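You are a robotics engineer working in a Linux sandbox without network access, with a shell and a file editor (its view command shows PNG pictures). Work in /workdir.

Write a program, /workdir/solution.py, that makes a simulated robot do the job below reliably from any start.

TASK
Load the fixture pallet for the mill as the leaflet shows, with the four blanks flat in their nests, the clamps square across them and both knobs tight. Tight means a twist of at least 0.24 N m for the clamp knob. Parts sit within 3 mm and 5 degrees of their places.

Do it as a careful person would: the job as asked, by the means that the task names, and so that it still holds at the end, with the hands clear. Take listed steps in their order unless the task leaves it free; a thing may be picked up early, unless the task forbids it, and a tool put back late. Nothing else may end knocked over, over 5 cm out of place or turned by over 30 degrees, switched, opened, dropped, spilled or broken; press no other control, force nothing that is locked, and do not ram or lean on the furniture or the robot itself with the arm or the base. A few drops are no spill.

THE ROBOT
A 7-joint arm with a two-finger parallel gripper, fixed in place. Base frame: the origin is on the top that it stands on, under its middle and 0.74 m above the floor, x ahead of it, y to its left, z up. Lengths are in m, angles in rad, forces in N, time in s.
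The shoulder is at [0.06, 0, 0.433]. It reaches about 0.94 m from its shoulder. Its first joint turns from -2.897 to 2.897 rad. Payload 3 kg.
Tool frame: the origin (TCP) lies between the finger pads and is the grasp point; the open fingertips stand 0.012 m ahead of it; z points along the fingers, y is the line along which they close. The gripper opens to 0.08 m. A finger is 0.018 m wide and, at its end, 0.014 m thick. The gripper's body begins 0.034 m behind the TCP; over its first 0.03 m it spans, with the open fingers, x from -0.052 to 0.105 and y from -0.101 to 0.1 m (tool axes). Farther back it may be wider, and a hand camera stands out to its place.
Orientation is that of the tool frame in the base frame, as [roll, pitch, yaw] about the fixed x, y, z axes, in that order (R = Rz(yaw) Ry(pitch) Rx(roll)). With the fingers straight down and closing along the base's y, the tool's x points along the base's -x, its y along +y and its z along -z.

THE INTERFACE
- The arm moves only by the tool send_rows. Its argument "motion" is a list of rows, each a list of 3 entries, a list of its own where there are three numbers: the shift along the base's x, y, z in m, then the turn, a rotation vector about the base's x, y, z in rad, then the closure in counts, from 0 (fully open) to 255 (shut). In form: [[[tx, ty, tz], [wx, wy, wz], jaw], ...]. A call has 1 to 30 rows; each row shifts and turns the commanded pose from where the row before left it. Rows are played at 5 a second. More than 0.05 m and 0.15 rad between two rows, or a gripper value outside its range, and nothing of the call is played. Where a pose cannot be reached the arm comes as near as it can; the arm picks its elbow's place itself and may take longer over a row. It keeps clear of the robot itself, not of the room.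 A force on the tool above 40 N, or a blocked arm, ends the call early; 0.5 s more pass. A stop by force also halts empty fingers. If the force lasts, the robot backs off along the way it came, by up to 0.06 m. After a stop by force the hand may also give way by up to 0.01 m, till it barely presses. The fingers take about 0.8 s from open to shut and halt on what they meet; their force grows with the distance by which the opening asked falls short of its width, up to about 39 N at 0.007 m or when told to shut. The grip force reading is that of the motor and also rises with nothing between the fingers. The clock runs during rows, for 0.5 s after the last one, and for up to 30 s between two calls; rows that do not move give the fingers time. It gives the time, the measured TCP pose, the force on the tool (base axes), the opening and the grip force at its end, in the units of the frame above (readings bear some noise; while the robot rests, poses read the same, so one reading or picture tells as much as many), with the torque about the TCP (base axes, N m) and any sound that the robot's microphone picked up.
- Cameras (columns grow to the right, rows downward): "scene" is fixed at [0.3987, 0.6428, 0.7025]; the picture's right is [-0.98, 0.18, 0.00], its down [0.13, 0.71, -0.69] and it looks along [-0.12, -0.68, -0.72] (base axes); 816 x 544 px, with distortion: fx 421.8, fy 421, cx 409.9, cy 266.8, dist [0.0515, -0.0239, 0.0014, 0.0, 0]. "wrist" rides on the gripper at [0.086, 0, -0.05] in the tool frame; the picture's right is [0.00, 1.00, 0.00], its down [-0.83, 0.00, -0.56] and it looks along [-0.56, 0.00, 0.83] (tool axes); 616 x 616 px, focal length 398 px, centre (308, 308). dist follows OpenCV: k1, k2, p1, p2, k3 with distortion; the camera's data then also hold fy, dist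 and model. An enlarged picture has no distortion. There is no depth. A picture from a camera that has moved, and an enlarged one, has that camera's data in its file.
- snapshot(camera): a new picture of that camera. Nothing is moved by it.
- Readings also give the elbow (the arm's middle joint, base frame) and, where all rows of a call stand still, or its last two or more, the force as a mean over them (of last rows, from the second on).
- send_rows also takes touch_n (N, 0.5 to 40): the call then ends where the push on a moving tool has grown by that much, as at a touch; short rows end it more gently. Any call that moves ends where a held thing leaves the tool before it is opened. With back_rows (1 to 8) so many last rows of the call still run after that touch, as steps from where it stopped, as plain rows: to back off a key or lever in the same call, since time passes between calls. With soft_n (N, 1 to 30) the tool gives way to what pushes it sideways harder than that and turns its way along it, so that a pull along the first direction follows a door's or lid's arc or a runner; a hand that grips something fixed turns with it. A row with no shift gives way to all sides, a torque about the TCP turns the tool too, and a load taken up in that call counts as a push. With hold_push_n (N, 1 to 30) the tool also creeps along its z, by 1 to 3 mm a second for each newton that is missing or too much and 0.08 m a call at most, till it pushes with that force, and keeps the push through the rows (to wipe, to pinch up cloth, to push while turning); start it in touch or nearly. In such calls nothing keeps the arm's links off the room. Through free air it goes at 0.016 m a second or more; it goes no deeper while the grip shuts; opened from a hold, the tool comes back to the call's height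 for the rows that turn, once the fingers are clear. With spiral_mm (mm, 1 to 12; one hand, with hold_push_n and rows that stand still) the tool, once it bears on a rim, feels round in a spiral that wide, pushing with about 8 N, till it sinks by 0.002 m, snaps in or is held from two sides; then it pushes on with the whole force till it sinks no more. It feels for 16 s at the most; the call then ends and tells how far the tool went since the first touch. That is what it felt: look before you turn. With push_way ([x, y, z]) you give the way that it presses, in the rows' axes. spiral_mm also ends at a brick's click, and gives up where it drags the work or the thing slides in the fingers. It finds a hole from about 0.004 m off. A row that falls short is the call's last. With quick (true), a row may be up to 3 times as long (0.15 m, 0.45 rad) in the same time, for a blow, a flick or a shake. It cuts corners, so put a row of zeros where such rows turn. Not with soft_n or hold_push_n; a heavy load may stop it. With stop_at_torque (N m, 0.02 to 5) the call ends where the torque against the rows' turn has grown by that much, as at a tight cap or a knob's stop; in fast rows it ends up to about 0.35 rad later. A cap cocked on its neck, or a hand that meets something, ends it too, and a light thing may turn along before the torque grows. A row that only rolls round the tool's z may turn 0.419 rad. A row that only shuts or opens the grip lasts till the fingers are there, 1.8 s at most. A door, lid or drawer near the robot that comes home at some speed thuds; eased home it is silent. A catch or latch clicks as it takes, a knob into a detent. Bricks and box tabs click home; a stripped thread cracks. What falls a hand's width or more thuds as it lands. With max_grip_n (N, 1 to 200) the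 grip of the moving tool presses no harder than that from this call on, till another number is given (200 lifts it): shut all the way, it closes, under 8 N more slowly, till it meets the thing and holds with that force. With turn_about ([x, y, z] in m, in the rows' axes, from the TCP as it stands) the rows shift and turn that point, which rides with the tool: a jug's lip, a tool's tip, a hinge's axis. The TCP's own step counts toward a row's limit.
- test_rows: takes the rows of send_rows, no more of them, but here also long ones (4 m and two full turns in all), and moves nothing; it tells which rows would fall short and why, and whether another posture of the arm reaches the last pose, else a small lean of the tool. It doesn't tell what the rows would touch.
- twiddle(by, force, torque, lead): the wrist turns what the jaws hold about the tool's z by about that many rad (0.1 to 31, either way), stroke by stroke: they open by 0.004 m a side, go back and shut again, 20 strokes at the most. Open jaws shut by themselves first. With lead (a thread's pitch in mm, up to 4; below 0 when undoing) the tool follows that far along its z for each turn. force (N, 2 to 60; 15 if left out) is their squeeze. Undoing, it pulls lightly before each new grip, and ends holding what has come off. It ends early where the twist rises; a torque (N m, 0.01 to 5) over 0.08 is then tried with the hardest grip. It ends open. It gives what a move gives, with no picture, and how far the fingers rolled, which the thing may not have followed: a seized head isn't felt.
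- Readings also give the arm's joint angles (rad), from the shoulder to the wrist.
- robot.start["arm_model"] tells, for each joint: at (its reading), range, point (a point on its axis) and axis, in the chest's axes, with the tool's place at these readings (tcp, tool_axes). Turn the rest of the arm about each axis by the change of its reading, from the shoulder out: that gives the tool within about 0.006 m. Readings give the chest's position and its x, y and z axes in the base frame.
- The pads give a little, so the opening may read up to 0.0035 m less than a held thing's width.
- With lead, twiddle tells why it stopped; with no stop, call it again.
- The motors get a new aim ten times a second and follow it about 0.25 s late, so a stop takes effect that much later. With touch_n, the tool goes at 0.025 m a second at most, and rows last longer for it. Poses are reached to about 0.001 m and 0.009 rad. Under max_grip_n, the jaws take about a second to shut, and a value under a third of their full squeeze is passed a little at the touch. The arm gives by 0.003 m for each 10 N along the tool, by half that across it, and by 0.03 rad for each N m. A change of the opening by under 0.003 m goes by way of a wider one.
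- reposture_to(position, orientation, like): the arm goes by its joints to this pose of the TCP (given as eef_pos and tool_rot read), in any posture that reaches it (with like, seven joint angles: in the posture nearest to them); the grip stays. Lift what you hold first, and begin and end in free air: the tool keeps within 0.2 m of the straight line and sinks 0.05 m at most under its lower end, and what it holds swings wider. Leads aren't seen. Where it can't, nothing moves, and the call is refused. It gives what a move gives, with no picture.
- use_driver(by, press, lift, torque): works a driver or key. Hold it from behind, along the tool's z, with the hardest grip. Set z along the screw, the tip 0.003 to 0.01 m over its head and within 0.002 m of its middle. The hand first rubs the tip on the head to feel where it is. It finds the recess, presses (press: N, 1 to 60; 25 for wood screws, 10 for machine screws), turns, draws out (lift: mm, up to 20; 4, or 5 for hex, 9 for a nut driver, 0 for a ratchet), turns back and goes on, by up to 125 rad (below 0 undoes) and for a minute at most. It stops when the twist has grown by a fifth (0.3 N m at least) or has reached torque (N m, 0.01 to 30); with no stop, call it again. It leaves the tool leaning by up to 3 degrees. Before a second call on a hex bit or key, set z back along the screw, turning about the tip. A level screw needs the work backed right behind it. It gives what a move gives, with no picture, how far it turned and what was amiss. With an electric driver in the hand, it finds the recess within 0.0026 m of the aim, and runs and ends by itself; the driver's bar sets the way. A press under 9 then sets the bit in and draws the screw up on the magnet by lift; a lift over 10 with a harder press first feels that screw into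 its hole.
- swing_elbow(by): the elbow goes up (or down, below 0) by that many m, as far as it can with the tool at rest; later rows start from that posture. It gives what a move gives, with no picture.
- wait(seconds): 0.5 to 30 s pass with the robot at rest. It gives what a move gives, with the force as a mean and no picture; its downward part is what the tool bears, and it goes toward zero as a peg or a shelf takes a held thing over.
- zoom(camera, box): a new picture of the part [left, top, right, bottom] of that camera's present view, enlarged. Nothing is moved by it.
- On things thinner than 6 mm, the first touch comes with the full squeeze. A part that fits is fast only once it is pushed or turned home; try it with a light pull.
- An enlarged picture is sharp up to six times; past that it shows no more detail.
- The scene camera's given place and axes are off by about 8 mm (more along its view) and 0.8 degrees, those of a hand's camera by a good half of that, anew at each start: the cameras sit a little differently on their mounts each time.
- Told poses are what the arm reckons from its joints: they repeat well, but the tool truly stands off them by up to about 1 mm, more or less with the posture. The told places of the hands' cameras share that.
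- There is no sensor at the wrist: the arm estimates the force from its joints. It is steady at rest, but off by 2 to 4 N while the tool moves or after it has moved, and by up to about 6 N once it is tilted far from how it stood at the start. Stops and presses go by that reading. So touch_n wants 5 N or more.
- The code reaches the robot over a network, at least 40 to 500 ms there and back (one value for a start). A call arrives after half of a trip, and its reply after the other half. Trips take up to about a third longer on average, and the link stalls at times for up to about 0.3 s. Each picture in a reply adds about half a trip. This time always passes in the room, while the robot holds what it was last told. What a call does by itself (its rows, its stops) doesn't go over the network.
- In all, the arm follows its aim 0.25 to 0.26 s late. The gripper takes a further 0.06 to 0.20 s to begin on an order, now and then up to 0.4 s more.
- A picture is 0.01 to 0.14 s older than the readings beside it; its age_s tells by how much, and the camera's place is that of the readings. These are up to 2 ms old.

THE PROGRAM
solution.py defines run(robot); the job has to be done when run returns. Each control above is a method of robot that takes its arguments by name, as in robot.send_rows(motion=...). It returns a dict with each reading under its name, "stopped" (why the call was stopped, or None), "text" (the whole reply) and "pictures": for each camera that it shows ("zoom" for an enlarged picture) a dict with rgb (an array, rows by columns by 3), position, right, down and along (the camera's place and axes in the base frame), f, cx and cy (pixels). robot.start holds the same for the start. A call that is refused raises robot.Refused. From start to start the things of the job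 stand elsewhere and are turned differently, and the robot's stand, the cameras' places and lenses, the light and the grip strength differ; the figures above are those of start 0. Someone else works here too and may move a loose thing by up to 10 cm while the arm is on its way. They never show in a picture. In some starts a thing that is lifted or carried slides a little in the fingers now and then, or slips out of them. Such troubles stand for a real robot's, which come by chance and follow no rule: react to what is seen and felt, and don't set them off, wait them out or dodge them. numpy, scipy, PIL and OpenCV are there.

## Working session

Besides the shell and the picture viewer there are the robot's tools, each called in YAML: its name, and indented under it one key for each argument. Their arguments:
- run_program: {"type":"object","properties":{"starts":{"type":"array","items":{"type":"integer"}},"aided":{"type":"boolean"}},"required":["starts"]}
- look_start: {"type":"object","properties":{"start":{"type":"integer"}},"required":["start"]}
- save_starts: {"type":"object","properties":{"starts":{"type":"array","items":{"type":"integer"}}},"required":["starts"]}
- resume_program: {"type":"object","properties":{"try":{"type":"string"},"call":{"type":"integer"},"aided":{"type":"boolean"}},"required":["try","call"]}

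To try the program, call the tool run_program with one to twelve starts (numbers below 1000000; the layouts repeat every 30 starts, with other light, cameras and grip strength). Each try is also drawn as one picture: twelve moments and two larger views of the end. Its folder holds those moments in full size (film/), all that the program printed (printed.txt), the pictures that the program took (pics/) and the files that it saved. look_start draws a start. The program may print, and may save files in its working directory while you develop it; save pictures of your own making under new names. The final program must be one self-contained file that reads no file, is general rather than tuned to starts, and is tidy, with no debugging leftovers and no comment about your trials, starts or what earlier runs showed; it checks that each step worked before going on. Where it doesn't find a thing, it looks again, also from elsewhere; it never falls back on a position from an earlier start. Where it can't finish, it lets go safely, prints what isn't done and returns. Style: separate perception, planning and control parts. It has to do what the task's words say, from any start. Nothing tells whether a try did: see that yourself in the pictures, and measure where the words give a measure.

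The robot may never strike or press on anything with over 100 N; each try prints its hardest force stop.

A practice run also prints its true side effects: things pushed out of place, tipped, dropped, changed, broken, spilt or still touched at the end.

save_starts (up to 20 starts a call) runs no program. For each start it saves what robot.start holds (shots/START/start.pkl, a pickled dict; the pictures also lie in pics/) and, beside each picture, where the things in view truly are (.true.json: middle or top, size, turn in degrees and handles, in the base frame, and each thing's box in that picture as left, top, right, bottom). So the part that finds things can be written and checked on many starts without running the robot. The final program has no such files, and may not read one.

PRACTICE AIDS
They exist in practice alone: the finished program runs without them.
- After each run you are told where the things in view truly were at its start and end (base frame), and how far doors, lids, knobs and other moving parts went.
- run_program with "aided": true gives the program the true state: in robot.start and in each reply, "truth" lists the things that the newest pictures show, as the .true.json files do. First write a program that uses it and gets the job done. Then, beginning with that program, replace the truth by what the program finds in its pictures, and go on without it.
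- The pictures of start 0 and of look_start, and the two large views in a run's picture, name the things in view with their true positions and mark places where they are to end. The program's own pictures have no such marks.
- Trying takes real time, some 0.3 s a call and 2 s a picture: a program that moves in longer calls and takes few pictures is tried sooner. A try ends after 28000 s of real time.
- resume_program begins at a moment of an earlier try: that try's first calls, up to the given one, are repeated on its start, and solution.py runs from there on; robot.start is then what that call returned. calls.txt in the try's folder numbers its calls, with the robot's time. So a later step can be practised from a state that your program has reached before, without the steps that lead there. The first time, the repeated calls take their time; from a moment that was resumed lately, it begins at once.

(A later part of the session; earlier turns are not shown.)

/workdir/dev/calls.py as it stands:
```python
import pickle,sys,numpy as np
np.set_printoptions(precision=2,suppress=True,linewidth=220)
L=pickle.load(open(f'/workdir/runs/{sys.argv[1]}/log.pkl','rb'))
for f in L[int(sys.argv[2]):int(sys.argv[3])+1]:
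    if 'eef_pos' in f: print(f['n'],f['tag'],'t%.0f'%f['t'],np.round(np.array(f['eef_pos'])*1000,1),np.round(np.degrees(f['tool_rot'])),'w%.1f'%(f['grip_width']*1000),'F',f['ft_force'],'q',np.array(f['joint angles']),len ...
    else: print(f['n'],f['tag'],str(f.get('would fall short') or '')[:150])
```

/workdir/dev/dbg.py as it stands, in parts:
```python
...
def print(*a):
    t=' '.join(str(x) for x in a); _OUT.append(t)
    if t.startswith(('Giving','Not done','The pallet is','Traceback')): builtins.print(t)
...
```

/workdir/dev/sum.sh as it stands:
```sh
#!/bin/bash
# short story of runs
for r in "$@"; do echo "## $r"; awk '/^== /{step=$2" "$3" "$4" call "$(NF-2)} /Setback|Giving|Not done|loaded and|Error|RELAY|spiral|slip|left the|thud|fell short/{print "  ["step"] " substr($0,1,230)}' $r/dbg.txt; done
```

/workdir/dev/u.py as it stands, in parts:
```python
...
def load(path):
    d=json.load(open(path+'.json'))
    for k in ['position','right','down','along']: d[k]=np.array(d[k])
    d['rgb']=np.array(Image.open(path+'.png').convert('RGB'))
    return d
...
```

```bash
cd /workdir; for s in 11 12 13 14 15 16; do dev/sum.sh runs/018_start$s | cut -c1-170; done
```

```text
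## runs/018_start11
  [4 nest bar call 106] Setback: the nest bar could not be reached by the fingers.
  [5 nest bar call 138] Setback: the nest bar lies where the fingers cannot get at it.
  [5 nest bar call 138] Setback: the nest bar lies where the fingers cannot get at it.
  [5 nest bar call 138] Setback: the nest bar lies where the fingers cannot get at it.
  [5 nest bar call 138] Setback: the nest bar lies where the fingers cannot get at it.
  [5 nest bar call 138] Setback: the nest bar lies where the fingers cannot get at it.
  [5 nest bar call 138] Setback: the nest bar lies where the fingers cannot get at it.
  [5 nest bar call 138] Setback: the nest bar lies where the fingers cannot get at it.
  [5 nest bar call 138] Setback: the nest bar lies where the fingers cannot get at it.
  [5 nest bar call 138] Setback: the nest bar lies where the fingers cannot get at it.
  [5 nest bar call 138] Setback: the nest bar lies where the fingers cannot get at it.
  [5 nest bar call 138] Giving up: the nest bar could not be fitted.
  [5 nest bar call 138] Not done: 1 x nest bar, 1 x setting post, 4 x blank, 2 x bridge clamp, 2 x thrust collar, 2 x clamp knob.
## runs/018_start12
  [2 dowel pin call 68]       [82] t150 send_rows {} [595.3 228.8 128.7] F [1.4, 1.6, 0.1] M [-0.03, 0.11, -0.1] w0.0 ['heard: thud', 'stopped in row 17: the held thing l
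  [2 dowel pin call 68] Setback: the dowel pin is not in the fingers.
  [3 dowel pin call 108] Setback: no loose dowel pin was found.
  [3 dowel pin call 108] Setback: no loose dowel pin was found.
  [3 dowel pin call 108] Setback: no loose dowel pin was found.
  [3 dowel pin call 108] Setback: no loose dowel pin was found.
  [3 dowel pin call 108] Setback: no loose dowel pin was found.
  [3 dowel pin call 108] Setback: no loose dowel pin was found.
  [3 dowel pin call 108] Setback: no loose dowel pin was found.
  [3 dowel pin call 108] Setback: no loose dowel pin was found.
  [3 dowel pin call 108] Setback: no loose dowel pin was found.
  [3 dowel pin call 108] Setback: no loose dowel pin was found.
  [3 dowel pin call 108] Giving up: the dowel pin could not be fitted.
  [3 dowel pin call 108] Not done: 1 x dowel pin, 2 x nest bar, 1 x setting post, 4 x blank, 2 x bridge clamp, 2 x thrust collar, 2 x clamp knob.
## runs/018_start13
  [12 bridge clamp call 255]   pick (191.0 19.5 -0.0; 28.2 lean 0.0) hold [26.    0.   17.99] turn 16 tilt 35 skew 0 open 34 cost 4.9 RELAY
  [14 thrust collar call 318]       [334] t673 send_rows {'hold_push_n': 12, 'spiral_mm': 3, 'push_way': [0, 0, -1]} [524.   84.7  71.9] F [-0.3, 2.0, 0.7] M [0.02, 0.08,
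  [15 clamp knob call 338] Setback: the clamp knob did not screw down tight.
  [15 clamp knob call 338] Setback: something is in the way of the clamp knob.
  [15 clamp knob call 338] Setback: something is in the way of the clamp knob.
  [15 clamp knob call 338] Setback: something is in the way of the clamp knob.
  [15 clamp knob call 338] Setback: something is in the way of the clamp knob.
  [15 clamp knob call 338] Setback: something is in the way of the clamp knob.
  [15 clamp knob call 338] Setback: something is in the way of the clamp knob.
  [15 clamp knob call 338] Setback: something is in the way of the clamp knob.
  [15 clamp knob call 338] Setback: something is in the way of the clamp knob.
  [15 clamp knob call 338] Setback: something is in the way of the clamp knob.
  [15 clamp knob call 338] Giving up: the clamp knob could not be fitted.
  [15 clamp knob call 338] Not done: 2 x clamp knob.
## runs/018_start14
  [4 nest bar call 108] Setback: the nest bar could not be reached by the fingers.
  [9 blank 40.0 call 218]       [228] t423 send_rows {} [774.4 309.2  66.7] F [0.4, 0.8, 0.2] M [-0.16, 0.12, -0.04] w0.0 ['stopped in row 8: the held thing left the tool
  [9 blank 40.0 call 218] Setback: the blank is not in the fingers.
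  [10 blank 98.0 call 250]       [261] t480 send_rows {} [805.9 254.4  71.6] F [0.7, 0.6, -0.1] M [-0.12, -0.01, -0.16] w0.0 ['stopped in row 9: the held thing left the t
  [10 blank 98.0 call 250] Setback: the blank is not in the fingers.
  [10 blank 98.0 call 250]       [275] t504 send_rows {} [801.7 251.2  71.9] F [-0.3, 0.8, 0.0] M [-0.05, -0.03, -0.12] w0.0 ['stopped in row 9: the held thing left the t
  [10 blank 98.0 call 250] Setback: the blank is not in the fingers.
  [12 bridge clamp call 320]   pick (188.3 -20.0 0.8; 8.1 lean 0.0) hold [26.    0.   17.99] turn 14 tilt 35 skew 0 open 34 cost 4.9 RELAY
  [12 bridge clamp call 320]       [341] t607 send_rows {} [245.2 -13.6  72.7] F [0.1, -0.8, 0.2] M [-0.01, -0.01, -0.14] w0.0 ['stopped in row 10: the held thing left th
  [12 bridge clamp call 320] Setback: the bridge clamp is not in the fingers.
  [12 bridge clamp call 320]   pick (201.3 -18.4 0.8; 7.7 lean 0.0) hold [26.    0.   17.68] turn 13 tilt 25 skew 0 open 34 cost 4.0 RELAY
  [12 bridge clamp call 320] Setback: the bridge clamp is not in the fingers.
  [16 clamp knob call 463] The pallet is loaded and both knobs are tight.
## runs/018_start15
  [6 setting post call 149] Setback: the setting post is not where it was.
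  [11 bridge clamp call 251]   pick (219.0 -59.4 0.7; 51.7 lean 0.0) hold [26.    0.   17.99] turn 64 tilt 35 skew 0 open 34 cost 5.5 RELAY
  [12 bridge clamp call 286] Setback: the bridge clamp lies where the fingers cannot get at it.
  [12 bridge clamp call 286] Setback: the bridge clamp lies where the fingers cannot get at it.
  [12 bridge clamp call 286] Setback: the bridge clamp lies where the fingers cannot get at it.
  [12 bridge clamp call 286] Setback: the bridge clamp lies where the fingers cannot get at it.
  [12 bridge clamp call 286] Setback: the bridge clamp lies where the fingers cannot get at it.
  [12 bridge clamp call 286] Setback: the bridge clamp lies where the fingers cannot get at it.
  [12 bridge clamp call 286] Setback: the bridge clamp lies where the fingers cannot get at it.
  [12 bridge clamp call 286] Setback: the bridge clamp lies where the fingers cannot get at it.
  [12 bridge clamp call 286] Setback: the bridge clamp lies where the fingers cannot get at it.
  [12 bridge clamp call 286] Setback: the bridge clamp lies where the fingers cannot get at it.
  [12 bridge clamp call 286] Giving up: the bridge clamp could not be fitted.
  [12 bridge clamp call 286] Not done: 1 x bridge clamp, 2 x thrust collar, 2 x clamp knob.
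## runs/018_start16
  [10 blank 98.0 call 221]       [232] t389 send_rows {} [701.8 245.9 116.5] F [-1.7, 1.7, -0.2] M [-0.15, -0.11, 0.05] w0.0 ['stopped in row 16: the held thing left the 
  [10 blank 98.0 call 221] Setback: the blank is not in the fingers.
  [10 blank 98.0 call 221] Setback: the blank could not be reached by the fingers.
  [10 blank 98.0 call 221] Setback: no loose blank was found.
  [10 blank 98.0 call 221] Setback: no loose blank was found.
  [10 blank 98.0 call 221] Setback: no loose blank was found.
  [10 blank 98.0 call 221] Setback: no loose blank was found.
  [10 blank 98.0 call 221] Setback: no loose blank was found.
  [10 blank 98.0 call 221] Setback: no loose blank was found.
  [10 blank 98.0 call 221] Setback: no loose blank was found.
  [10 blank 98.0 call 221] Setback: no loose blank was found.
  [10 blank 98.0 call 221] Giving up: the blank could not be fitted.
  [10 blank 98.0 call 221] Not done: 1 x blank, 2 x bridge clamp, 2 x thrust collar, 2 x clamp knob.
```

```bash
cd /workdir; awk '/^== 4/,/^== 6/' runs/018_start11/dbg.txt | cut -c1-210 | head -50; ls -la --time-style=full-iso runs/018_start1*/dbg.txt | awk '{print $7,$9}'
```

```text
== 4 nest bar 0 72.5 call 106 cpu 63
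  pick (426.9 -13.8 0.5; -43.7 lean 0.0) hold [ 0.  0. 16.] turn -42 tilt 0 skew 0 open 31 cost 1.1 put turn 23
    fit #27 nest bar d [-0.23 -0.18  0.  ] [-0.    0.    0.06] s0.85 n322
    fit #27 nest bar d [ 0.22 -0.33 -0.  ] [0.   0.   0.04] s0.57 n321
      [112] t210 send_rows {'touch_n': 8} [427.2 -13.6  24.6] F [-0.4, -0.6, 1.2] M [0.11, -0.09, 0.11] w30.8 ['stopped in row 7: touch']
Setback: the nest bar could not be reached by the fingers.
stock #28 rack(523,311) bar(374,-50) clamp(242,88) clamp(279,-73) post(429,225) blank(686,442) blank(727,394) blank(768,344) blank(807,295) knob(318,-132) knob(370,-181) collar(379,243) collar(333,173) bar(420,
  pick (373.7 -49.7 0.5; 132.9 lean 0.0) hold [ 0.  0. 16.] turn 142 tilt 0 skew 0 open 31 cost 1.8 put turn 23
    fit #29 nest bar d [ 0.61  0.44 -0.  ] [-0.    0.   -0.04] s0.75 n321
    fit #29 nest bar d [-0.6  -0.92 -0.  ] [ 0.   -0.   -0.02] s0.51 n321
    fit #30 nest bar d [ 0.11 -0.33  0.  ] [-0.    0.   -0.03] s0.74 n154
    held w25.1 load [ 0.47  0.24 15.74] q [ 0.16  0.72 -0.47  2.67 -1.04 -0.36 -1.52]
    fit #31 nest bar d [ 0.3  -0.02 -0.1 ] [-0.06  0.2  -0.06] s0.66 n155
    fit #31 pallet d [-0.16  0.06 -0.  ] [-0.  0. -0.] s0.95 n147
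      [135] t252 send_rows {'touch_n': 10} [521.4 185.8  36.2] F [0.7, -0.2, -1.7] M [0.02, 0.01, 0.19] w25.1 ['stopped in row 19: touch']
    left -0.1 [-0.22  0.34 -0.1 ]
    fit #32 nest bar d [-0.32  0.22  0.  ] [-0.   -0.   -0.23] s0.91 n288
== 5 nest bar 0 -72.5 call 138 cpu 68
Setback: the nest bar lies where the fingers cannot get at it.
Setback: the nest bar lies where the fingers cannot get at it.
Setback: the nest bar lies where the fingers cannot get at it.
Setback: the nest bar lies where the fingers cannot get at it.
Setback: the nest bar lies where the fingers cannot get at it.
Setback: the nest bar lies where the fingers cannot get at it.
Setback: the nest bar lies where the fingers cannot get at it.
Setback: the nest bar lies where the fingers cannot get at it.
Setback: the nest bar lies where the fingers cannot get at it.
Setback: the nest bar lies where the fingers cannot get at it.
Giving up: the nest bar could not be fitted.
Not done: 1 x nest bar, 1 x setting post, 4 x blank, 2 x bridge clamp, 2 x thrust collar, 2 x clamp knob.
END cpu 74
22:14:15.888308378 runs/018_start11/dbg.txt
22:16:17.123120732 runs/018_start12/dbg.txt
22:31:51.578798414 runs/018_start13/dbg.txt
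22:29:39.283517959 runs/018_start14/dbg.txt
22:18:58.654122904 runs/018_start15/dbg.txt
22:20:40.373746051 runs/018_start16/dbg.txt
```

View /workdir/runs/018_start11/film.png

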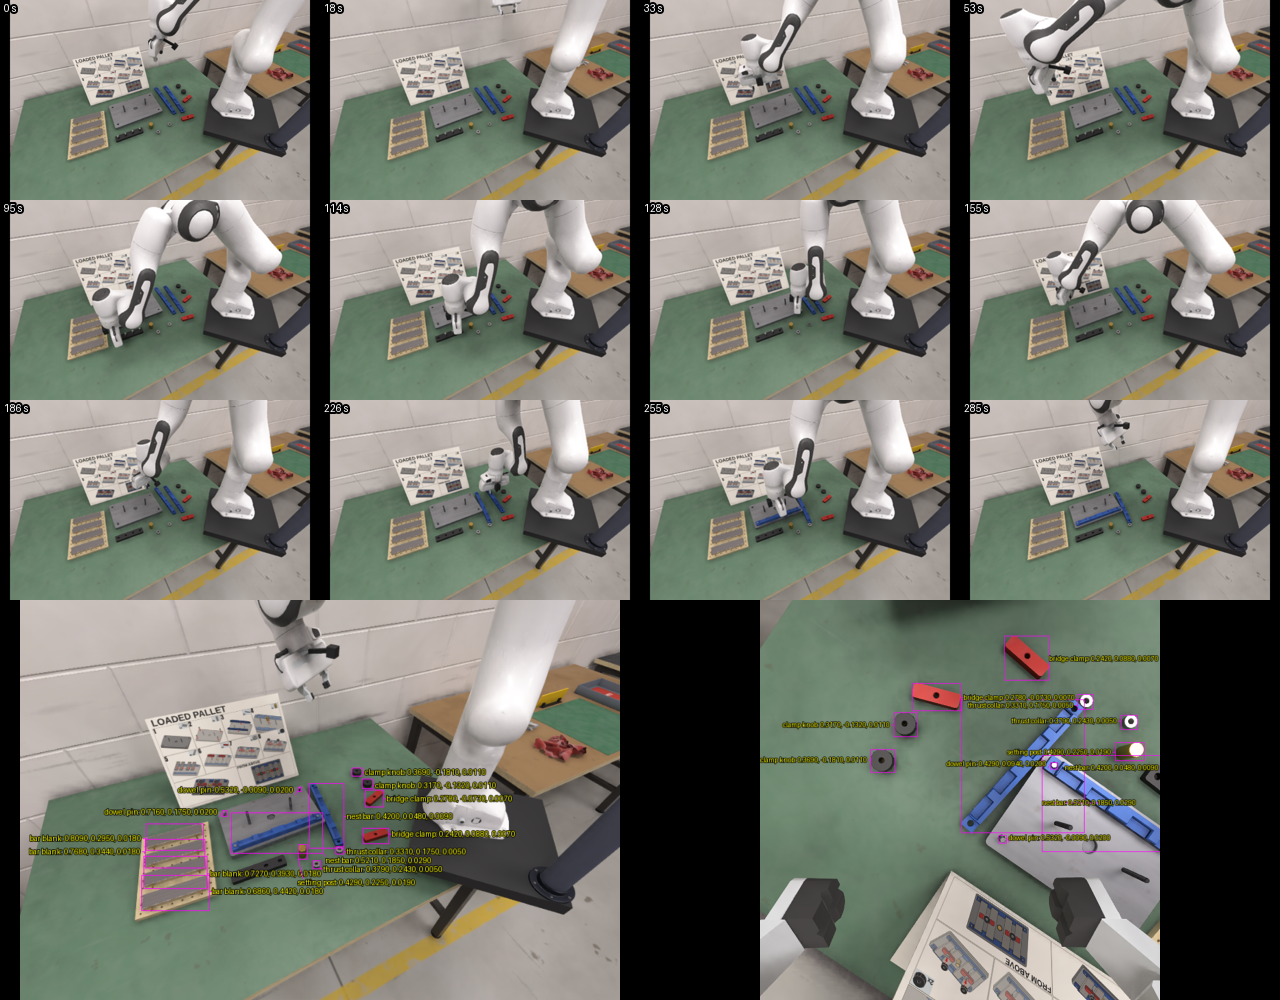

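```bash
cd /workdir; awk '/^== 2/,/^== 4/' runs/018_start12/dbg.txt | cut -c1-210 | grep -v '^stock' | head -22; echo; awk '/^== 14/,/^== 16/' runs/018_start13/dbg.txt | cut -c1-330 | head -40
```

```text
== 2 dowel pin 130.0 -72.5 call 68 cpu 62
  pick (515.2 266.7 5.1; 32.3 lean 0.0) hold [ 0.   0.  28.5] turn 2 tilt 0 skew 0 open 20 cost 1.3 put turn -0
    fit #19 dowel pin d [-0.63 -0.61 -0.  ] [-0.  0.  0.] s0.64 n88
    fit #20 dowel pin d [ 0.22  0.34 -0.  ] [0. 0. 0.] s0.69 n35
    held w9.0 load [-0.17 -0.01 28.32] q [ 0.37  0.72  0.12  2.19 -0.29  0.26  0.17]
      [82] t150 send_rows {} [595.3 228.8 128.7] F [1.4, 1.6, 0.1] M [-0.03, 0.11, -0.1] w0.0 ['heard: thud', 'stopped in row 17: the held thing left the tool; the commanded pose is now the measured one']
Setback: the dowel pin is not in the fingers.
  pick (488.1 237.3 5.1; 32.3 lean 0.0) hold [ 0.   0.  28.5] turn 3 tilt 0 skew 0 open 20 cost 1.3 put turn -0
    fit #22 dowel pin d [-0.61 -0.27  0.  ] [ 0. -0.  0.] s0.66 n88
    fit #23 dowel pin d [-0.11  1.02 -0.  ] [-0.  0.  0.] s0.65 n37
    held w9.0 load [ 0.47  0.14 28.52] q [ 0.36  0.67  0.09  2.31 -0.31  0.17  0.17]
    fit #24 dowel pin d [ 0.32 -0.11 -0.24] [-0.12  0.16 -0.  ] s0.76 n59
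    fit #24 pallet d [-0.11  0.35 -0.  ] [0. 0. 0.] s0.61 n180
      [105] t186 send_rows {'touch_n': 10} [716.  174.7  34.6] F [-0.5, 3.1, 0.0] M [-0.12, -0.13, 0.02] w9.0 ['stopped in row 19: touch']
    left -0.2 [ 0.41 -0.08 -0.24]
    fit #25 dowel pin d [-0.09  0.24 -0.  ] [ 0. -0.  0.] s0.68 n82
== 3 dowel pin -130.0 -72.5 call 108 cpu 65
Setback: no loose dowel pin was found.
Setback: no loose dowel pin was found.
Setback: no loose dowel pin was found.
Setback: no loose dowel pin was found.
Setback: no loose dowel pin was found.

== 14 thrust collar -69.0 0 call 318 cpu 79
  pick (395.0 180.5 -0.0; -0.0 lean 0.0) hold [ 0.  0. 14.] turn -28 tilt 0 skew 0 open 32 cost 1.0 put turn 35
    fit #70 thrust collar d [-0.41  0.19  0.  ] [-0. -0. -0.] s0.70 n149
    fit #71 thrust collar d [-0.27  0.43  0.  ] [-0. -0. -0.] s0.79 n111
    held w21.0 load [ 0.24 -0.13 14.11] q [ 1.18  0.74 -0.41  2.44  1.55  0.27 -0.68]
    fit #72 thrust collar d [-0.53  0.01  0.32] [-0.02  0.05 -0.  ] s0.81 n111
    fit #72 pallet d [-0.26 -0.13 -0.  ] [ 0. -0. -0.] s0.93 n152
      [332] t665 send_rows {'touch_n': 10} [524.5  85.2  88.6] F [-0.5, -0.3, -0.8] M [-0.18, 0.06, -0.04] w21.0 ['stopped in row 8: touch']
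    fit #73 thrust collar d [-0.34  0.01  0.15] [-0.    0.61 -0.  ] s0.83 n113
    left 17.0 [ 0.07 -0.29 16.82]
      [334] t673 send_rows {'hold_push_n': 12, 'spiral_mm': 3, 'push_way': [0, 0, -1]} [524.   84.7  71.9] F [-0.3, 2.0, 0.7] M [0.02, 0.08, 0.07] w21.0 ['the tool went since the first touch: [-0.0003, -0.0011, -0.0001]', 'stopped in row 2: it sank and bears again, or is held from two sides; the commanded pose is now the measure
      [335] t675 send_rows {'touch_n': 10} [523.9  84.7  71.9] F [-1.3, 1.1, 1.8] M [-0.04, -0.24, 0.08] w21.0 ['stopped in row 4: touch']
    left 0.3 [-0.53 -0.79  0.12]
    fit #74 thrust collar d [-0.21 -0.4   0.  ] [ 0. -0. -0.] s0.87 n114
== 15 clamp knob 69.0 0 call 338 cpu 81
  pick (434.2 -190.3 -0.0; -30.0 lean 0.0) hold [ 0.  0. 19.] turn -3 tilt 0 skew 0 open 45 cost 0.0 put turn -3
    fit #75 clamp knob d [-0.6  -0.18 -0.  ] [-0.  0.  0.] s0.79 n156
    fit #76 clamp knob d [-0.34 -0.14 -0.  ] [-0.  0.  0.] s0.90 n121
    held w35.0 load [ 0.75 -0.14 19.61] q [ 0.4   0.84 -0.62  2.36  1.48  0.45 -0.99]
    fit #77 clamp knob d [ 0.37 -0.03 -0.27] [-0.04  0.1  -0.  ] s0.78 n122
    fit #77 pallet d [-0.19 -0.05 -0.  ] [-0.  0. -0.] s0.95 n106
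      [352] t707 send_rows {'touch_n': 7} [622.1 182.9  95. ] F [0.3, 0.5, 1.3] M [0.02, -0.17, 0.1] w34.7 ['stopped in row 9: touch']
      [353] t773 twiddle {'by': 31, 'lead': 1.25, 'torque': 0.4} [621.3 183.   92. ] F [0.5, 0.7, 1.1] M [-0.12, 0.01, 0.14] w54.0 ['fingers rolled: 17.977', 'strokes: 7']
      [356] t841 twiddle {'by': 31, 'lead': 1.25, 'torque': 0.4} [621.6 182.6  89.2] F [0.8, -0.5, -1.0] M [0.01, 0.03, 0.07] w53.8 ['fingers rolled: 15.708', 'strokes: 6']
      [359] t903 twiddle {'by': 31, 'lead': 1.25, 'torque': 0.4} [620.9 182.2  91.2] F [-1.3, 0.6, -0.4] M [0.02, -0.06, 0.06] w52.9 ['fingers rolled: 6.58', 'strokes: 6', 'stopped: the twist at the wrist rose to the torque asked for']
Setback: the clamp knob did not screw down tight.
stock #78 rack(530,340) knob(315,-135)
  pick (315.2 -135.5 -0.0; -30.0 lean 0.0) hold [ 0.  0. 19.] turn -2 tilt 0 skew 0 open 45 cost 0.1 put turn -3
    fit #79 clamp knob d [-0.75 -0.04  0.  ] [-0.  0.  0.] s0.68 n156
    fit #80 clamp knob d [-0.34 -0.28 -0.  ] [-0.  0.  0.] s0.75 n115
    held w33.9 load [ 0.53 -0.17 19.41] q [-0.58  0.64  0.14  2.85  0.23 -0.36 -0.17]
    fit #81 clamp knob d [ 0.3  -0.05 -0.23] [-0.04  0.2  -0.  ] s0.79 n115
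    fit #81 pallet d [-0.05 -0.21 -0.  ] [-0.  0. -0.] s0.83 n106
      [378] t938 send_rows {'touch_n': 10} [621.9 183.2 109.3] F [-0.4, 0.6, 1.4] M [-0.16, -0.06, -0.15] w33.9 ['stopped in row 3: touch']
Setback: something is in the way of the clamp knob.
      [384] t953 send_rows {'touch_n': 7} [ 422.9 -112.3   24.7] F [1.3, 1.0, 0.0] M [-0.3, 0.04, 0.0] w33.9 ['stopped in row 11: touch']
    set down (422.2 -113.4 -0.0; -15.0 lean 0.0)
    fit #83 pallet d [ 0.09  0.23 -0.  ] [0.   0.   0.01] s0.49 n754
  pick (422.2 -113.4 -0.0; -15.0 lean 0.0) hold [ 0.  0. 19.] turn 2 tilt 0 skew 0 open 45 cost 0.1 put turn -3
    fit #84 clamp knob d [2.51 0.98 0.  ] [-0.  0. -0.] s0.70 n156
```

```bash
cd /workdir; awk '/^== 11/,/^== 13/' runs/018_start15/dbg.txt | cut -c1-250 | head -32;  echo; awk '/^== 10/,/^== 11/' runs/018_start16/dbg.txt | cut -c1-260 | head -16; echo; awk '/^== 12/,/^== 13/' runs/018_start14/dbg.txt | cut -c1-260 | head -40
```

```text
== 11 bridge clamp 69.0 0 call 251 cpu 77
  pick (219.0 -59.4 0.7; 51.7 lean 0.0) hold [26.    0.   17.99] turn 64 tilt 35 skew 0 open 34 cost 5.5 RELAY
    fit #59 bridge clamp d [ 0.89 -0.23  0.  ] [-0.    0.    0.04] s0.75 n156
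    fit #60 bridge clamp d [-0.03 -0.35  0.  ] [-0.   -0.   -0.25] s0.98 n132
    held w23.5 load [10.83  0.29 30.12] q [ 0.42  0.45 -0.29  2.87 -0.8   0.41  0.06]
      [266] t464 send_rows {'touch_n': 7} [ 328.9 -252.9   18.9] F [1.8, 1.7, 0.8] M [-0.11, -0.05, 0.38] w23.5 ['stopped in row 15: touch']
    set down (310.4 -233.4 0.7; -45.0 lean 0.0)
  pick (310.4 -233.4 0.7; -45.0 lean 0.0) hold [ 0.  0. 15.] turn -2 tilt 0 skew 0 open 34 cost 1.1 put turn 27
    fit #61 bridge clamp d [ 0.27 -0.46  0.  ] [-0.    0.   -0.07] s0.94 n166
    fit #62 bridge clamp d [ 0.09 -0.1  -0.  ] [-0.    0.    0.04] s0.88 n133
    held w23.8 load [-0.13  0.17 14.81] q [-0.8   0.64  0.13  2.7   0.4  -0.2  -0.3 ]
    fit #63 bridge clamp d [ 0.11  0.02 -0.2 ] [0.04 0.12 0.04] s0.86 n133
    fit #63 pallet d [ 0.21  0.2  -0.  ] [-0.  0.  0.] s0.55 n82
      [283] t497 send_rows {'touch_n': 10} [622.  182.5  59.6] F [0.9, 1.3, -0.3] M [-0.18, 0.02, 0.18] w23.8 ['stopped in row 4: touch']
    left -0.1 [ 0.76 -0.39 -0.1 ]
    fit #64 bridge clamp d [-0.07 -0.68 -0.  ] [-0.    0.   -0.04] s0.98 n138
== 12 bridge clamp -69.0 0 call 286 cpu 78
      [290] test: row 4, 5 (row 4: the arm would meet the robot's body; short by 0.007 m and 0.0 rad; anothe
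      [291] test: row 5, 6 (row 5: the arm would meet the robot's body; short by 0.007 m and 0.0 rad; anothe
      [292] test: row 4, 5 (row 4: the arm would meet the robot's body; short by 0.007 m and 0.0 rad; anothe
      [293] test: row 4, 5, 6 (row 4: the arm would meet the robot's body; short by 0.042 m and 0.0 rad; ano
      [294] test: row 5, 6, 7 (row 5: the arm would meet the robot's body; short by 0.042 m and 0.0 rad; ano
      [295] test: row 4, 5, 6 (row 4: the arm would meet the robot's body; short by 0.042 m and 0.0 rad; ano
      [296] test: row 4, 5 (row 4: the arm would meet the robot's body; short by 0.007 m and 0.0 rad; anothe
      [297] test: row 5, 6 (row 5: the arm would meet the robot's body; short by 0.007 m and 0.0 rad; anothe
      [298] test: row 4, 5 (row 4: the arm would meet the robot's body; short by 0.007 m and 0.0 rad; anothe
Setback: the bridge clamp lies where the fingers cannot get at it.
      [302] test: row 4, 5 (row 4: the arm would meet the robot's body; short by 0.007 m and 0.0 rad; anothe
      [303] test: row 5, 6 (row 5: the arm would meet the robot's body; short by 0.007 m and 0.0 rad; anothe
      [304] test: row 4, 5 (row 4: the arm would meet the robot's body; short by 0.007 m and 0.0 rad; anothe
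      [305] test: row 4, 5, 6 (row 4: the arm would meet the robot's body; short by 0.042 m and 0.0 rad; ano
      [306] test: row 5, 6, 7 (row 5: the arm would meet the robot's body; short by 0.042 m and 0.0 rad; ano

== 10 blank 98.0 0 call 221 cpu 73
  pick (847.6 284.4 11.6; 33.9 lean 0.0) hold [-44.     0.    17.02] turn 15 tilt 16 skew 0 open 44 cost 6.6 put turn -68
    fit #51 blank d [ 0.39  0.35 -0.  ] [0.   0.   0.15] s0.86 n170
    fit #52 blank d [ 0.01  0.8  -0.  ] [ 0.    0.   -0.14] s0.61 n109
    held w37.5 load [-38.23   0.71  27.57] q [ 0.24  1.2   0.11  1.19 -0.04  0.49 -0.29]
      [232] t389 send_rows {} [701.8 245.9 116.5] F [-1.7, 1.7, -0.2] M [-0.15, -0.11, 0.05] w0.0 ['stopped in row 16: the held thing left the tool; the commanded pose is now the measured one']
Setback: the blank is not in the fingers.
stock #53 rack(544,314) clamp(197,-48) clamp(283,-66) knob(342,-111) knob(406,-193) collar(386,136) collar(385,215) blank(807,205)
  pick (807.3 205.1 -0.4; -2.1 lean 0.0) hold [-36.   0.  15.] turn -18 tilt 0 skew 0 open 44 cost 4.4 put turn -67
    fit #54 blank d [ 0.79 -1.74  0.  ] [0.   0.   1.44] s0.41 n165
      [245] t408 send_rows {'touch_n': 8} [772.5 203.7  24. ] F [-0.4, 1.2, 0.0] M [-0.23, 0.05, 0.14] w43.5 ['stopped in row 5: touch']
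Setback: the blank could not be reached by the fingers.
stock #55 rack(544,314) clamp(197,-48) clamp(283,-66) knob(342,-111) knob(406,-193) collar(386,136) collar(385,215)
stock #56 rack(544,314) clamp(197,-48) clamp(283,-66) knob(342,-111) knob(406,-193) collar(386,136) collar(385,215)
stock #57 rack(544,314) clamp(197,-48) clamp(283,-66) knob(342,-111) knob(406,-193) collar(386,136) collar(385,215)
stock #58 rack(544,314) clamp(197,-48) clamp(283,-66) knob(342,-111) knob(406,-193) collar(386,136) collar(385,215)

== 12 bridge clamp -69.0 0 call 320 cpu 89
      [324] test: row 4, 5, 6 (row 4: the arm would meet the robot's body; short by 0.041 m and 0.0 rad; ano
      [325] test: row 5, 6, 7 (row 5: the arm would meet the robot's body; short by 0.041 m and 0.0 rad; ano
      [326] test: row 4, 5, 6 (row 4: the arm would meet the robot's body; short by 0.041 m and 0.0 rad; ano
      [327] test: row 4, 5 (row 4: the arm would meet the robot's body; short by 0.039 m and 0.0 rad; anothe
      [328] test: row 5, 6 (row 5: the arm would meet the robot's body; short by 0.039 m and 0.0 rad; anothe
      [329] test: row 4, 5 (row 4: the arm would meet the robot's body; short by 0.039 m and 0.0 rad; anothe
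      [330] test: row 4, 5 (row 4: the arm would meet the robot's body; short by 0.005 m and 0.0 rad; anothe
      [331] test: row 5, 6 (row 5: the arm would meet the robot's body; short by 0.005 m and 0.0 rad; anothe
      [332] test: row 4, 5 (row 4: the arm would meet the robot's body; short by 0.005 m and 0.0 rad; anothe
  pick (188.3 -20.0 0.8; 8.1 lean 0.0) hold [26.    0.   17.99] turn 14 tilt 35 skew 0 open 34 cost 4.9 RELAY
    fit #71 bridge clamp d [ 1.09 -0.91  0.  ] [-0.    0.    0.27] s0.88 n156
    fit #72 bridge clamp d [-0.55 -0.02  0.  ] [-0.    0.   -0.36] s0.98 n134
      [341] t607 send_rows {} [245.2 -13.6  72.7] F [0.1, -0.8, 0.2] M [-0.01, -0.01, -0.14] w0.0 ['stopped in row 10: the held thing left the tool; the commanded pose is now the measured one']
Setback: the bridge clamp is not in the fingers.
stock #73 rack(474,313) knob(405,-180) knob(340,-112) collar(366,211) collar(448,183) clamp(201,-18)
      [350] test: row 4, 5 (row 4: the arm would meet the robot's body; short by 0.014 m and 0.0 rad; anothe
      [351] test: row 5, 6 (row 5: the arm would meet the robot's body; short by 0.014 m and 0.0 rad; anothe
      [352] test: row 4, 5 (row 4: the arm would meet the robot's body; short by 0.014 m and 0.0 rad; anothe
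  pick (201.3 -18.4 0.8; 7.7 lean 0.0) hold [26.    0.   17.68] turn 13 tilt 25 skew 0 open 34 cost 4.0 RELAY
    fit #75 bridge clamp d [-0.44  0.04  0.  ] [-0.    0.    0.03] s0.94 n156
    fit #76 bridge clamp d [-0.2   0.15  0.  ] [-0.    0.   -0.03] s0.97 n136
    held w23.0 load [16.42  0.3  27.73] q [ 0.97  0.6  -0.55  2.86  1.16  0.47 -0.92]
      [364] t643 send_rows {'touch_n': 7} [ 321.5 -260.5   18.9] F [0.6, -0.1, 1.6] M [0.0, 0.02, -0.09] w23.0 ['stopped in row 17: touch']
    set down (302.9 -241.2 0.8; -45.0 lean 0.0)
  pick (302.9 -241.2 0.8; -45.0 lean 0.0) hold [ 0.  0. 15.] turn -0 tilt 0 skew 0 open 34 cost 1.2 put turn 35
    fit #77 bridge clamp d [ 0.01 -0.26  0.  ] [-0.   -0.   -0.14] s0.92 n166
    fit #78 bridge clamp d [-0.27  0.65 -0.  ] [-0.    0.   -0.02] s0.89 n136
Setback: the bridge clamp is not in the fingers.
stock #79 rack(474,313) knob(405,-180) knob(340,-112) collar(366,211) collar(448,183) clamp(294,-250)
  pick (293.8 -249.9 0.8; -56.7 lean 0.0) hold [ 0.  0. 15.] turn -10 tilt 0 skew 0 open 34 cost 1.3 put turn 35
    fit #80 bridge clamp d [-0.02  0.41  0.  ] [-0.    0.   -0.17] s0.94 n166
    fit #81 bridge clamp d [-0.08  0.51 -0.  ] [-0.    0.   -0.09] s0.86 n136
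    held w23.8 load [ 0.07  0.18 14.73] q [ 0.28  0.89 -0.71  2.53  1.8   0.55 -1.05]
    fit #82 bridge clamp d [ 0.05 -0.01 -0.15] [ 0.03  0.12 -0.01] s0.85 n136
    fit #82 pallet d [-0.16 -0.08 -0.  ] [-0. -0. -0.] s0.74 n138
      [399] t702 send_rows {'touch_n': 10} [523.6  85.2  59.6] F [0.5, -0.3, 1.2] M [-0.06, 0.14, 0.02] w23.8 ['stopped in row 4: touch']
    left -0.1 [-0.29  0.04 -0.05]
    fit #83 bridge clamp d [-0.63  0.11 -0.  ] [ 0.   -0.   -0.05] s0.96 n139
== 13 thrust collar 69.0 0 call 402 cpu 94
```

```bash
cd /workdir; awk '/^== 7/,/^== 11/' runs/018_start14/dbg.txt | grep -v '^stock\|pallet d' | cut -c1-190; python3 - <<'P'
import pickle,glob
for r in sorted(glob.glob('/workdir/runs/018*')+glob.glob('/workdir/runs/012*')):
    L=pickle.load(open(r+'/log.pkl','rb')); print(r[-12:],'max finger force',max(e.get('finger_force',0) for e in L), sorted({round(e.get('finger_force',0)) for e in L})[-5:])
P
```

```text
== 7 blank -98.0 0 call 180 cpu 72
  pick (738.3 437.0 12.8; 32.8 lean 0.0) hold [-28.    0.   16.5] turn 0 tilt 11 skew 0 open 44 cost 4.1 put turn -56
    fit #41 blank d [ 1.76  1.25 -0.  ] [0.   0.   0.03] s0.93 n170
    fit #42 blank d [ 0.14  0.77 -0.  ] [ 0.    0.   -0.28] s0.57 n135
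    held w37.4 load [-25.3    0.4   21.29] q [ 0.6   1.2  -0.04  1.18  0.06  0.58 -0.03]
    fit #43 blank d [ 0.6  -0.29 -0.58] [-0.07  0.04 -0.01] s0.87 n134
      [194] t367 send_rows {'touch_n': 10} [482.7  85.   48.9] F [-0.3, 0.1, -3.1] M [0.13, 0.01, 0.02] w37.4 ['stopped in row 12: touch']
    left -0.5 [ 0.41 -0.48 -0.56]
    fit #44 blank d [-0.44 -0.34 -0.  ] [-0.    0.   -0.14] s0.98 n146
== 8 blank -40.0 0 call 197 cpu 75
  pick (773.6 385.4 12.8; 32.9 lean 0.0) hold [-28.     0.    17.02] turn 5 tilt 16 skew 0 open 44 cost 5.2 put turn -60
    fit #45 blank d [ 0.26 -0.22 -0.  ] [ 0.    0.   -0.03] s0.85 n170
    fit #46 blank d [-0.08  1.02 -0.  ] [0.   0.   0.08] s0.61 n120
    held w37.4 load [-22.43   0.49  23.93] q [ 0.47  1.15  0.03  1.29  0.02  0.43 -0.13]
    fit #47 blank d [ 0.05 -0.16 -0.43] [-0.17  0.24 -0.07] s0.64 n117
      [215] t403 send_rows {'touch_n': 10} [524.7 125.4  50. ] F [-2.1, -1.7, 1.9] M [0.18, -0.08, 0.2] w37.4 ['stopped in row 12: touch']
    left 0.1 [ 0.41 -0.09  0.09]
    fit #48 blank d [-0.05 -0.15 -0.  ] [-0.    0.   -0.35] s0.98 n146
== 9 blank 40.0 0 call 218 cpu 77
  pick (807.7 331.1 12.8; 32.9 lean 0.0) hold [-36.    0.   16.5] turn 9 tilt 11 skew 0 open 44 cost 4.7 put turn -65
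    fit #49 blank d [ 0.83  0.15 -0.  ] [ 0.    0.   -0.15] s0.79 n170
    fit #50 blank d [ 0.36  0.42 -0.  ] [0.  0.  0.1] s0.58 n130
      [228] t423 send_rows {} [774.4 309.2  66.7] F [0.4, 0.8, 0.2] M [-0.16, 0.12, -0.04] w0.0 ['stopped in row 8: the held thing left the tool; the commanded pose is now the measured one']
Setback: the blank is not in the fingers.
  pick (807.0 327.6 12.8; 33.1 lean 0.0) hold [-36.    0.   16.5] turn 10 tilt 11 skew 0 open 44 cost 4.8 put turn -65
    fit #52 blank d [ 0.84 -0.02 -0.  ] [0.   0.   0.08] s0.95 n170
    fit #53 blank d [-0.    0.46 -0.  ] [ 0.    0.   -0.07] s0.65 n131
    held w37.4 load [-32.74   0.45  23.31] q [ 0.36  1.2   0.05  1.17 -0.01  0.59 -0.19]
    fit #54 blank d [ 0.71 -0.39 -0.64] [-0.03  0.1  -0.01] s0.93 n132
      [247] t459 send_rows {'touch_n': 10} [574.6 189.2  49.6] F [0.0, -0.8, 1.9] M [0.23, -0.03, 0.14] w37.4 ['stopped in row 12: touch']
    left -0.3 [ 0.45  0.78 -0.37]
    fit #55 blank d [-1.51 -0.5  -0.  ] [-0.   -0.   -0.07] s0.98 n146
== 10 blank 98.0 0 call 250 cpu 82
  pick (842.3 278.1 12.8; 32.9 lean 0.0) hold [-36.     0.    17.02] turn 14 tilt 16 skew 0 open 44 cost 6.2 put turn -67
    fit #56 blank d [ 1.07 -0.17 -0.  ] [-0.    0.    0.04] s0.92 n170
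    fit #57 blank d [-0.13  1.31 -0.  ] [ 0.    0.   -0.16] s0.61 n113
      [261] t480 send_rows {} [805.9 254.4  71.6] F [0.7, 0.6, -0.1] M [-0.12, -0.01, -0.16] w0.0 ['stopped in row 9: the held thing left the tool; the commanded pose is now the measured one
Setback: the blank is not in the fingers.
  pick (838.3 274.7 12.8; 32.7 lean 0.0) hold [-36.     0.    17.02] turn 14 tilt 16 skew 0 open 44 cost 6.0 put turn -67
    fit #59 blank d [ 0.88  0.13 -0.  ] [0.   0.   0.13] s0.90 n170
    fit #60 blank d [ 0.38  0.11 -0.  ] [-0.    0.    0.19] s0.59 n111
      [275] t504 send_rows {} [801.7 251.2  71.9] F [-0.3, 0.8, 0.0] M [-0.05, -0.03, -0.12] w0.0 ['stopped in row 9: the held thing left the tool; the commanded pose is now the measured one
Setback: the blank is not in the fingers.
  pick (830.8 271.1 12.8; 32.7 lean 0.0) hold [-28.     0.    17.02] turn 14 tilt 16 skew 0 open 44 cost 5.6 put turn -67
    fit #62 blank d [ 0.43 -0.55 -0.  ] [ 0.   -0.    0.17] s0.88 n170
    fit #63 blank d [ 0.51  0.53 -0.  ] [0.   0.   0.16] s0.60 n117
    held w37.4 load [-22.77   0.86  24.24] q [ 0.23  1.18  0.13  1.23 -0.07  0.47 -0.25]
    fit #64 blank d [ 0.81 -0.43 -0.64] [ 0.03  0.08 -0.07] s0.93 n115
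      [296] t541 send_rows {'touch_n': 10} [621.4 224.5  49.8] F [-1.0, -0.4, 1.3] M [0.13, 0.1, 0.04] w37.4 ['stopped in row 12: touch']
    left -0.6 [ 0.32  0.27 -0.6 ]
    fit #65 blank d [-1.63  0.24 -0.  ] [-0.    0.   -0.11] s0.94 n146
== 11 bridge clamp 69.0 0 call 299 cpu 89
s/012_start0 max finger force 39.7 [0, 38, 39, 40]
s/012_start1 max finger force 41.7 [0, 32, 40, 41, 42]
s/012_start3 max finger force 30.7 [0, 29, 30, 31]
s/012_start4 max finger force 42.7 [0, 41, 42, 43]
s/012_start5 max finger force 23.8 [0, 14, 22, 23, 24]
s/012_start6 max finger force 39.7 [0, 38, 39, 40]
/018_start11 max finger force 42.5 [0, 42]
/018_start12 max finger force 33.8 [0, 26, 32, 33, 34]
/018_start13 max finger force 28.5 [0, 27, 28]
/018_start14 max finger force 40.7 [30, 31, 39, 40, 41]
/018_start15 max finger force 29.7 [0, 28, 29, 30]
/018_start16 max finger force 44.0 [1, 31, 42, 43, 44]
```

```bash
cd /workdir; cat > dev/slides.py <<'P'
import sys,re
for r in sys.argv[1:]:
    L=open(r+'/dbg.txt').read().split('\n'); out=[]; held=False
    for l in L:
        if l.startswith('    held w'): held=True; continue
        m=re.match(r'    fit #\d+ (.*) d \[(.*?)\] \[(.*?)\] s',l)
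        if held and m and m.group(1)!='pallet':
            d=[float(x) for x in m.group(2).split()]; a=[float(x) for x in m.group(3).split()]
            out.append('.' if abs(d[2])<1 and max(map(abs,a))<1.5 else '%s(%.1f,%.0f°)'%(m.group(1).split()[-1],d[2],max(a,key=abs))); held=False
        if l.startswith('Setback') and 'not in the fingers' in l: out.append('OUT-'+l.split()[-6]); held=False
    print(r[-12:],' '.join(out))
P
python3 dev/slides.py runs/011* runs/012* runs/018*
```

```text
Traceback (most recent call last):
  File "/workdir/dev/slides.py", line 3, in <module>
    L=open(r+'/dbg.txt').read().split('\n'); out=[]; held=False
      ~~~~^^^^^^^^^^^^^^
FileNotFoundError: [Errno 2] No such file or directory: 'runs/011_start0/dbg.txt'
```

```bash
cd /workdir; python3 dev/slides.py runs/012* runs/017* runs/018*; grep -h "left the tool" runs/012*/dbg.txt runs/017*/dbg.txt | cut -c1-150 | head -20;  awk '/^== 12/,/^== 13/' runs/018_start14/dbg.txt | grep -B3 -A3 'fit #78'; python3 dev/calls.py runs/018_start14 369 376
```

```text
s/012_start0 . . . . bar(-1.6,0°) . . blank(-2.2,2°) . . . . . . . . .
s/012_start1 . OUT-pin . .
s/012_start3 . . . . . . . blank(-1.1,0°) blank(-1.1,0°) blank(-1.2,0°) . . . . . . . . .
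s/012_start4 . . . . . . . blank(-4.9,5°) blank(-2.4,2°) blank(-1.2,0°) . .
s/012_start5 . . . . . . . blank(-1.1,1°) . blank(-1.1,0°) blank(-1.1,0°) . . . . . . . .
s/012_start6 . . . . . . . . . blank(-1.1,1°) blank(-1.1,-0°) . . . . . . . .
s/017_start1 . . . OUT-pin . . bar(-1.1,0°) . . . . blank(-2.4,3°) . . . . . . OUT-blank . . . . OUT-clamp collar(-2.0,-0°) OUT-collar OUT-collar . OUT-knob . OUT-knob
/017_start10 . OUT-pin OUT-pin OUT-pin . OUT-pin . OUT-bar . OUT-bar OUT-post
s/017_start4 . . . . . . OUT-bar OUT-post OUT-post OUT-blank OUT-blank OUT-blank OUT-blank OUT-blank . OUT-blank OUT-blank OUT-blank
s/017_start8 . . . . . . . . . . . OUT-clamp OUT-clamp OUT-clamp . . OUT-collar . OUT-knob OUT-knob . OUT-knob
s/017_start9 . . . . OUT-bar OUT-bar . . OUT-blank . OUT-blank . . . OUT-blank OUT-blank .
/018_start11 . pin(-1.4,-0°) . . .
/018_start12 . . OUT-pin .
/018_start13 . . . . . . . blank(-1.1,1°) blank(-2.6,3°) . . . . . . . . . . . . . . . knob(-5.1,0°) .
/018_start14 . . . . . bar(-2.9,-0°) . . . OUT-blank . OUT-blank OUT-blank . . OUT-clamp . OUT-clamp . . . . .
/018_start15 . . . . . . . . . . . . .
/018_start16 . . . . . . . blank(-1.0,-0°) . . OUT-blank
      [49] t131 send_rows {} [427.7  94.3  65.3] F [-0.7, -0.4, 0.6] M [0.19, 0.11, 0.02] w0.0 ['stopped in row 23: the held thing left the tool; the 
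      [102] t194 send_rows {} [545.3 163.4 128.8] F [-0.6, -0.2, 0.4] M [0.07, 0.07, -0.16] w0.0 ['heard: thud', 'stopped in row 25: the held thing le
      [555] t1040 send_rows {} [ 247.8 -316.1  115.5] F [-1.0, 0.6, 1.6] M [0.08, -0.01, -0.14] w0.0 ['stopped in row 9: the held thing left the tool;
      [197] t359 send_rows {} [571.4 134.7  82.6] F [-1.2, 0.2, -0.1] M [-0.06, -0.07, 0.0] w0.0 ['stopped in row 25: the held thing left the tool; th
      [283] t491 send_rows {} [764.6 293.9 116.2] F [-1.0, -1.1, 0.9] M [0.15, -0.03, 0.02] w0.0 ['stopped in row 7: the held thing left the tool; the
      [297] t516 send_rows {} [763.  288.2  65. ] F [0.0, -1.1, 0.4] M [0.12, 0.05, -0.12] w0.0 ['stopped in row 8: the held thing left the tool; the 
      [394] t666 send_rows {} [800.9 243.7  71.1] F [-0.8, 0.3, -3.0] M [-0.02, -0.16, -0.02] w0.0 ['stopped in row 9: the held thing left the tool; t
    set down (302.9 -241.2 0.8; -45.0 lean 0.0)
  pick (302.9 -241.2 0.8; -45.0 lean 0.0) hold [ 0.  0. 15.] turn -0 tilt 0 skew 0 open 34 cost 1.2 put turn 35
    fit #77 bridge clamp d [ 0.01 -0.26  0.  ] [-0.   -0.   -0.14] s0.92 n166
    fit #78 bridge clamp d [-0.27  0.65 -0.  ] [-0.    0.   -0.02] s0.89 n136
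Setback: the bridge clamp is not in the fingers.
stock #79 rack(474,313) knob(405,-180) knob(340,-112) collar(366,211) collar(448,183) clamp(294,-250)
  pick (293.8 -249.9 0.8; -56.7 lean 0.0) hold [ 0.  0. 15.] turn -10 tilt 0 skew 0 open 34 cost 1.3 put turn 35Traceback (most recent call last):
  File "/workdir/dev/calls.py", line 3, in <module>
    L=pickle.load(open(f'/workdir/runs/{sys.argv[1]}/log.pkl','rb'))
                  ~~~~^^^^^^^^^^^^^^^^^^^^^^^^^^^^^^^^^^^^^^^^^^^^^
FileNotFoundError: [Errno 2] No such file or directory: '/workdir/runs/runs/018_start14/log.pkl'
```

```bash
cd /workdir; python3 dev/calls.py 018_start14 369 376 | cut -c1-200; python3 - <<'P'
import pickle
L=pickle.load(open('/workdir/runs/018_start14/log.pkl','rb'))
for e in L:
    if e['n'] in (373,374,375): print(e['n'],e['tag'],e.get('grip_width'),e.get('finger_force'),e.get('stopped'),len(e['kw'].get('motion',[])))
P
ls runs/018_start14/pics | sed -n '150,164p'; cat dev/mont.py
```

```text
369 send_rows t651 [ 302.9 -240.9   75.4] [180.   0. 135.] w34.2 F [-0.6, 1.1, 0.1] q [ 0.39  0.78 -0.8   2.6   1.68  0.53 -1.15] 12 
370 snapshot 
371 send_rows t654 [ 302.9 -240.9   33.1] [180.   0. 135.] w34.2 F [-0.2, 0.0, 0.1] q [ 0.32  0.91 -0.7   2.52  1.82  0.56 -1.24] 7 
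372 send_rows t656 [ 302.9 -241.2   15.5] [180.   0. 135.] w34.2 F [0.6, 0.4, -0.2] q [ 0.3   0.96 -0.67  2.48  1.87  0.56 -1.26] 6 
373 send_rows t657 [ 302.9 -241.    15.3] [180.   0. 135.] w23.8 F [1.0, 0.7, -0.1] q [ 0.3   0.96 -0.67  2.48  1.87  0.56 -1.26] 3 
374 snapshot 
375 send_rows t659 [ 302.7 -241.1   39.6] [180.   0. 135.] w0.0 F [0.8, 0.8, -0.9] q [ 0.33  0.89 -0.71  2.53  1.8   0.55 -1.23] 5 
376 send_rows t661 [ 302.7 -241.1   39.6] [180.   0. 135.] w33.8 F [0.7, 0.6, -0.9] q [ 0.33  0.89 -0.71  2.53  1.8   0.55 -1.23] 3 
373 send_rows 0.0238 39.5 None 3
374 snapshot None None None 0
375 send_rows 0.0 29.3 None 5
383_wrist.png
390_wrist.json
390_wrist.png
393_wrist.json
393_wrist.png
400_wrist.json
400_wrist.png
404_wrist.json
404_wrist.png
415_wrist.json
415_wrist.png
419_wrist.json
419_wrist.png
425_wrist.json
425_wrist.png
import sys
from PIL import Image
out,cols,w=sys.argv[1],int(sys.argv[2]),int(sys.argv[3]); fs=sys.argv[4:]
ims=[Image.open(f).convert('RGB') for f in fs]
ims=[im.resize((w,int(im.height*w/im.width)),Image.LANCZOS) for im in ims]
h=max(i.height for i in ims)
W=Image.new('RGB',(w*cols,h*((len(ims)+cols-1)//cols)))
for k,im in enumerate(ims): W.paste(im,((k%cols)*w,(k//cols)*h))
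W.save(out)
```

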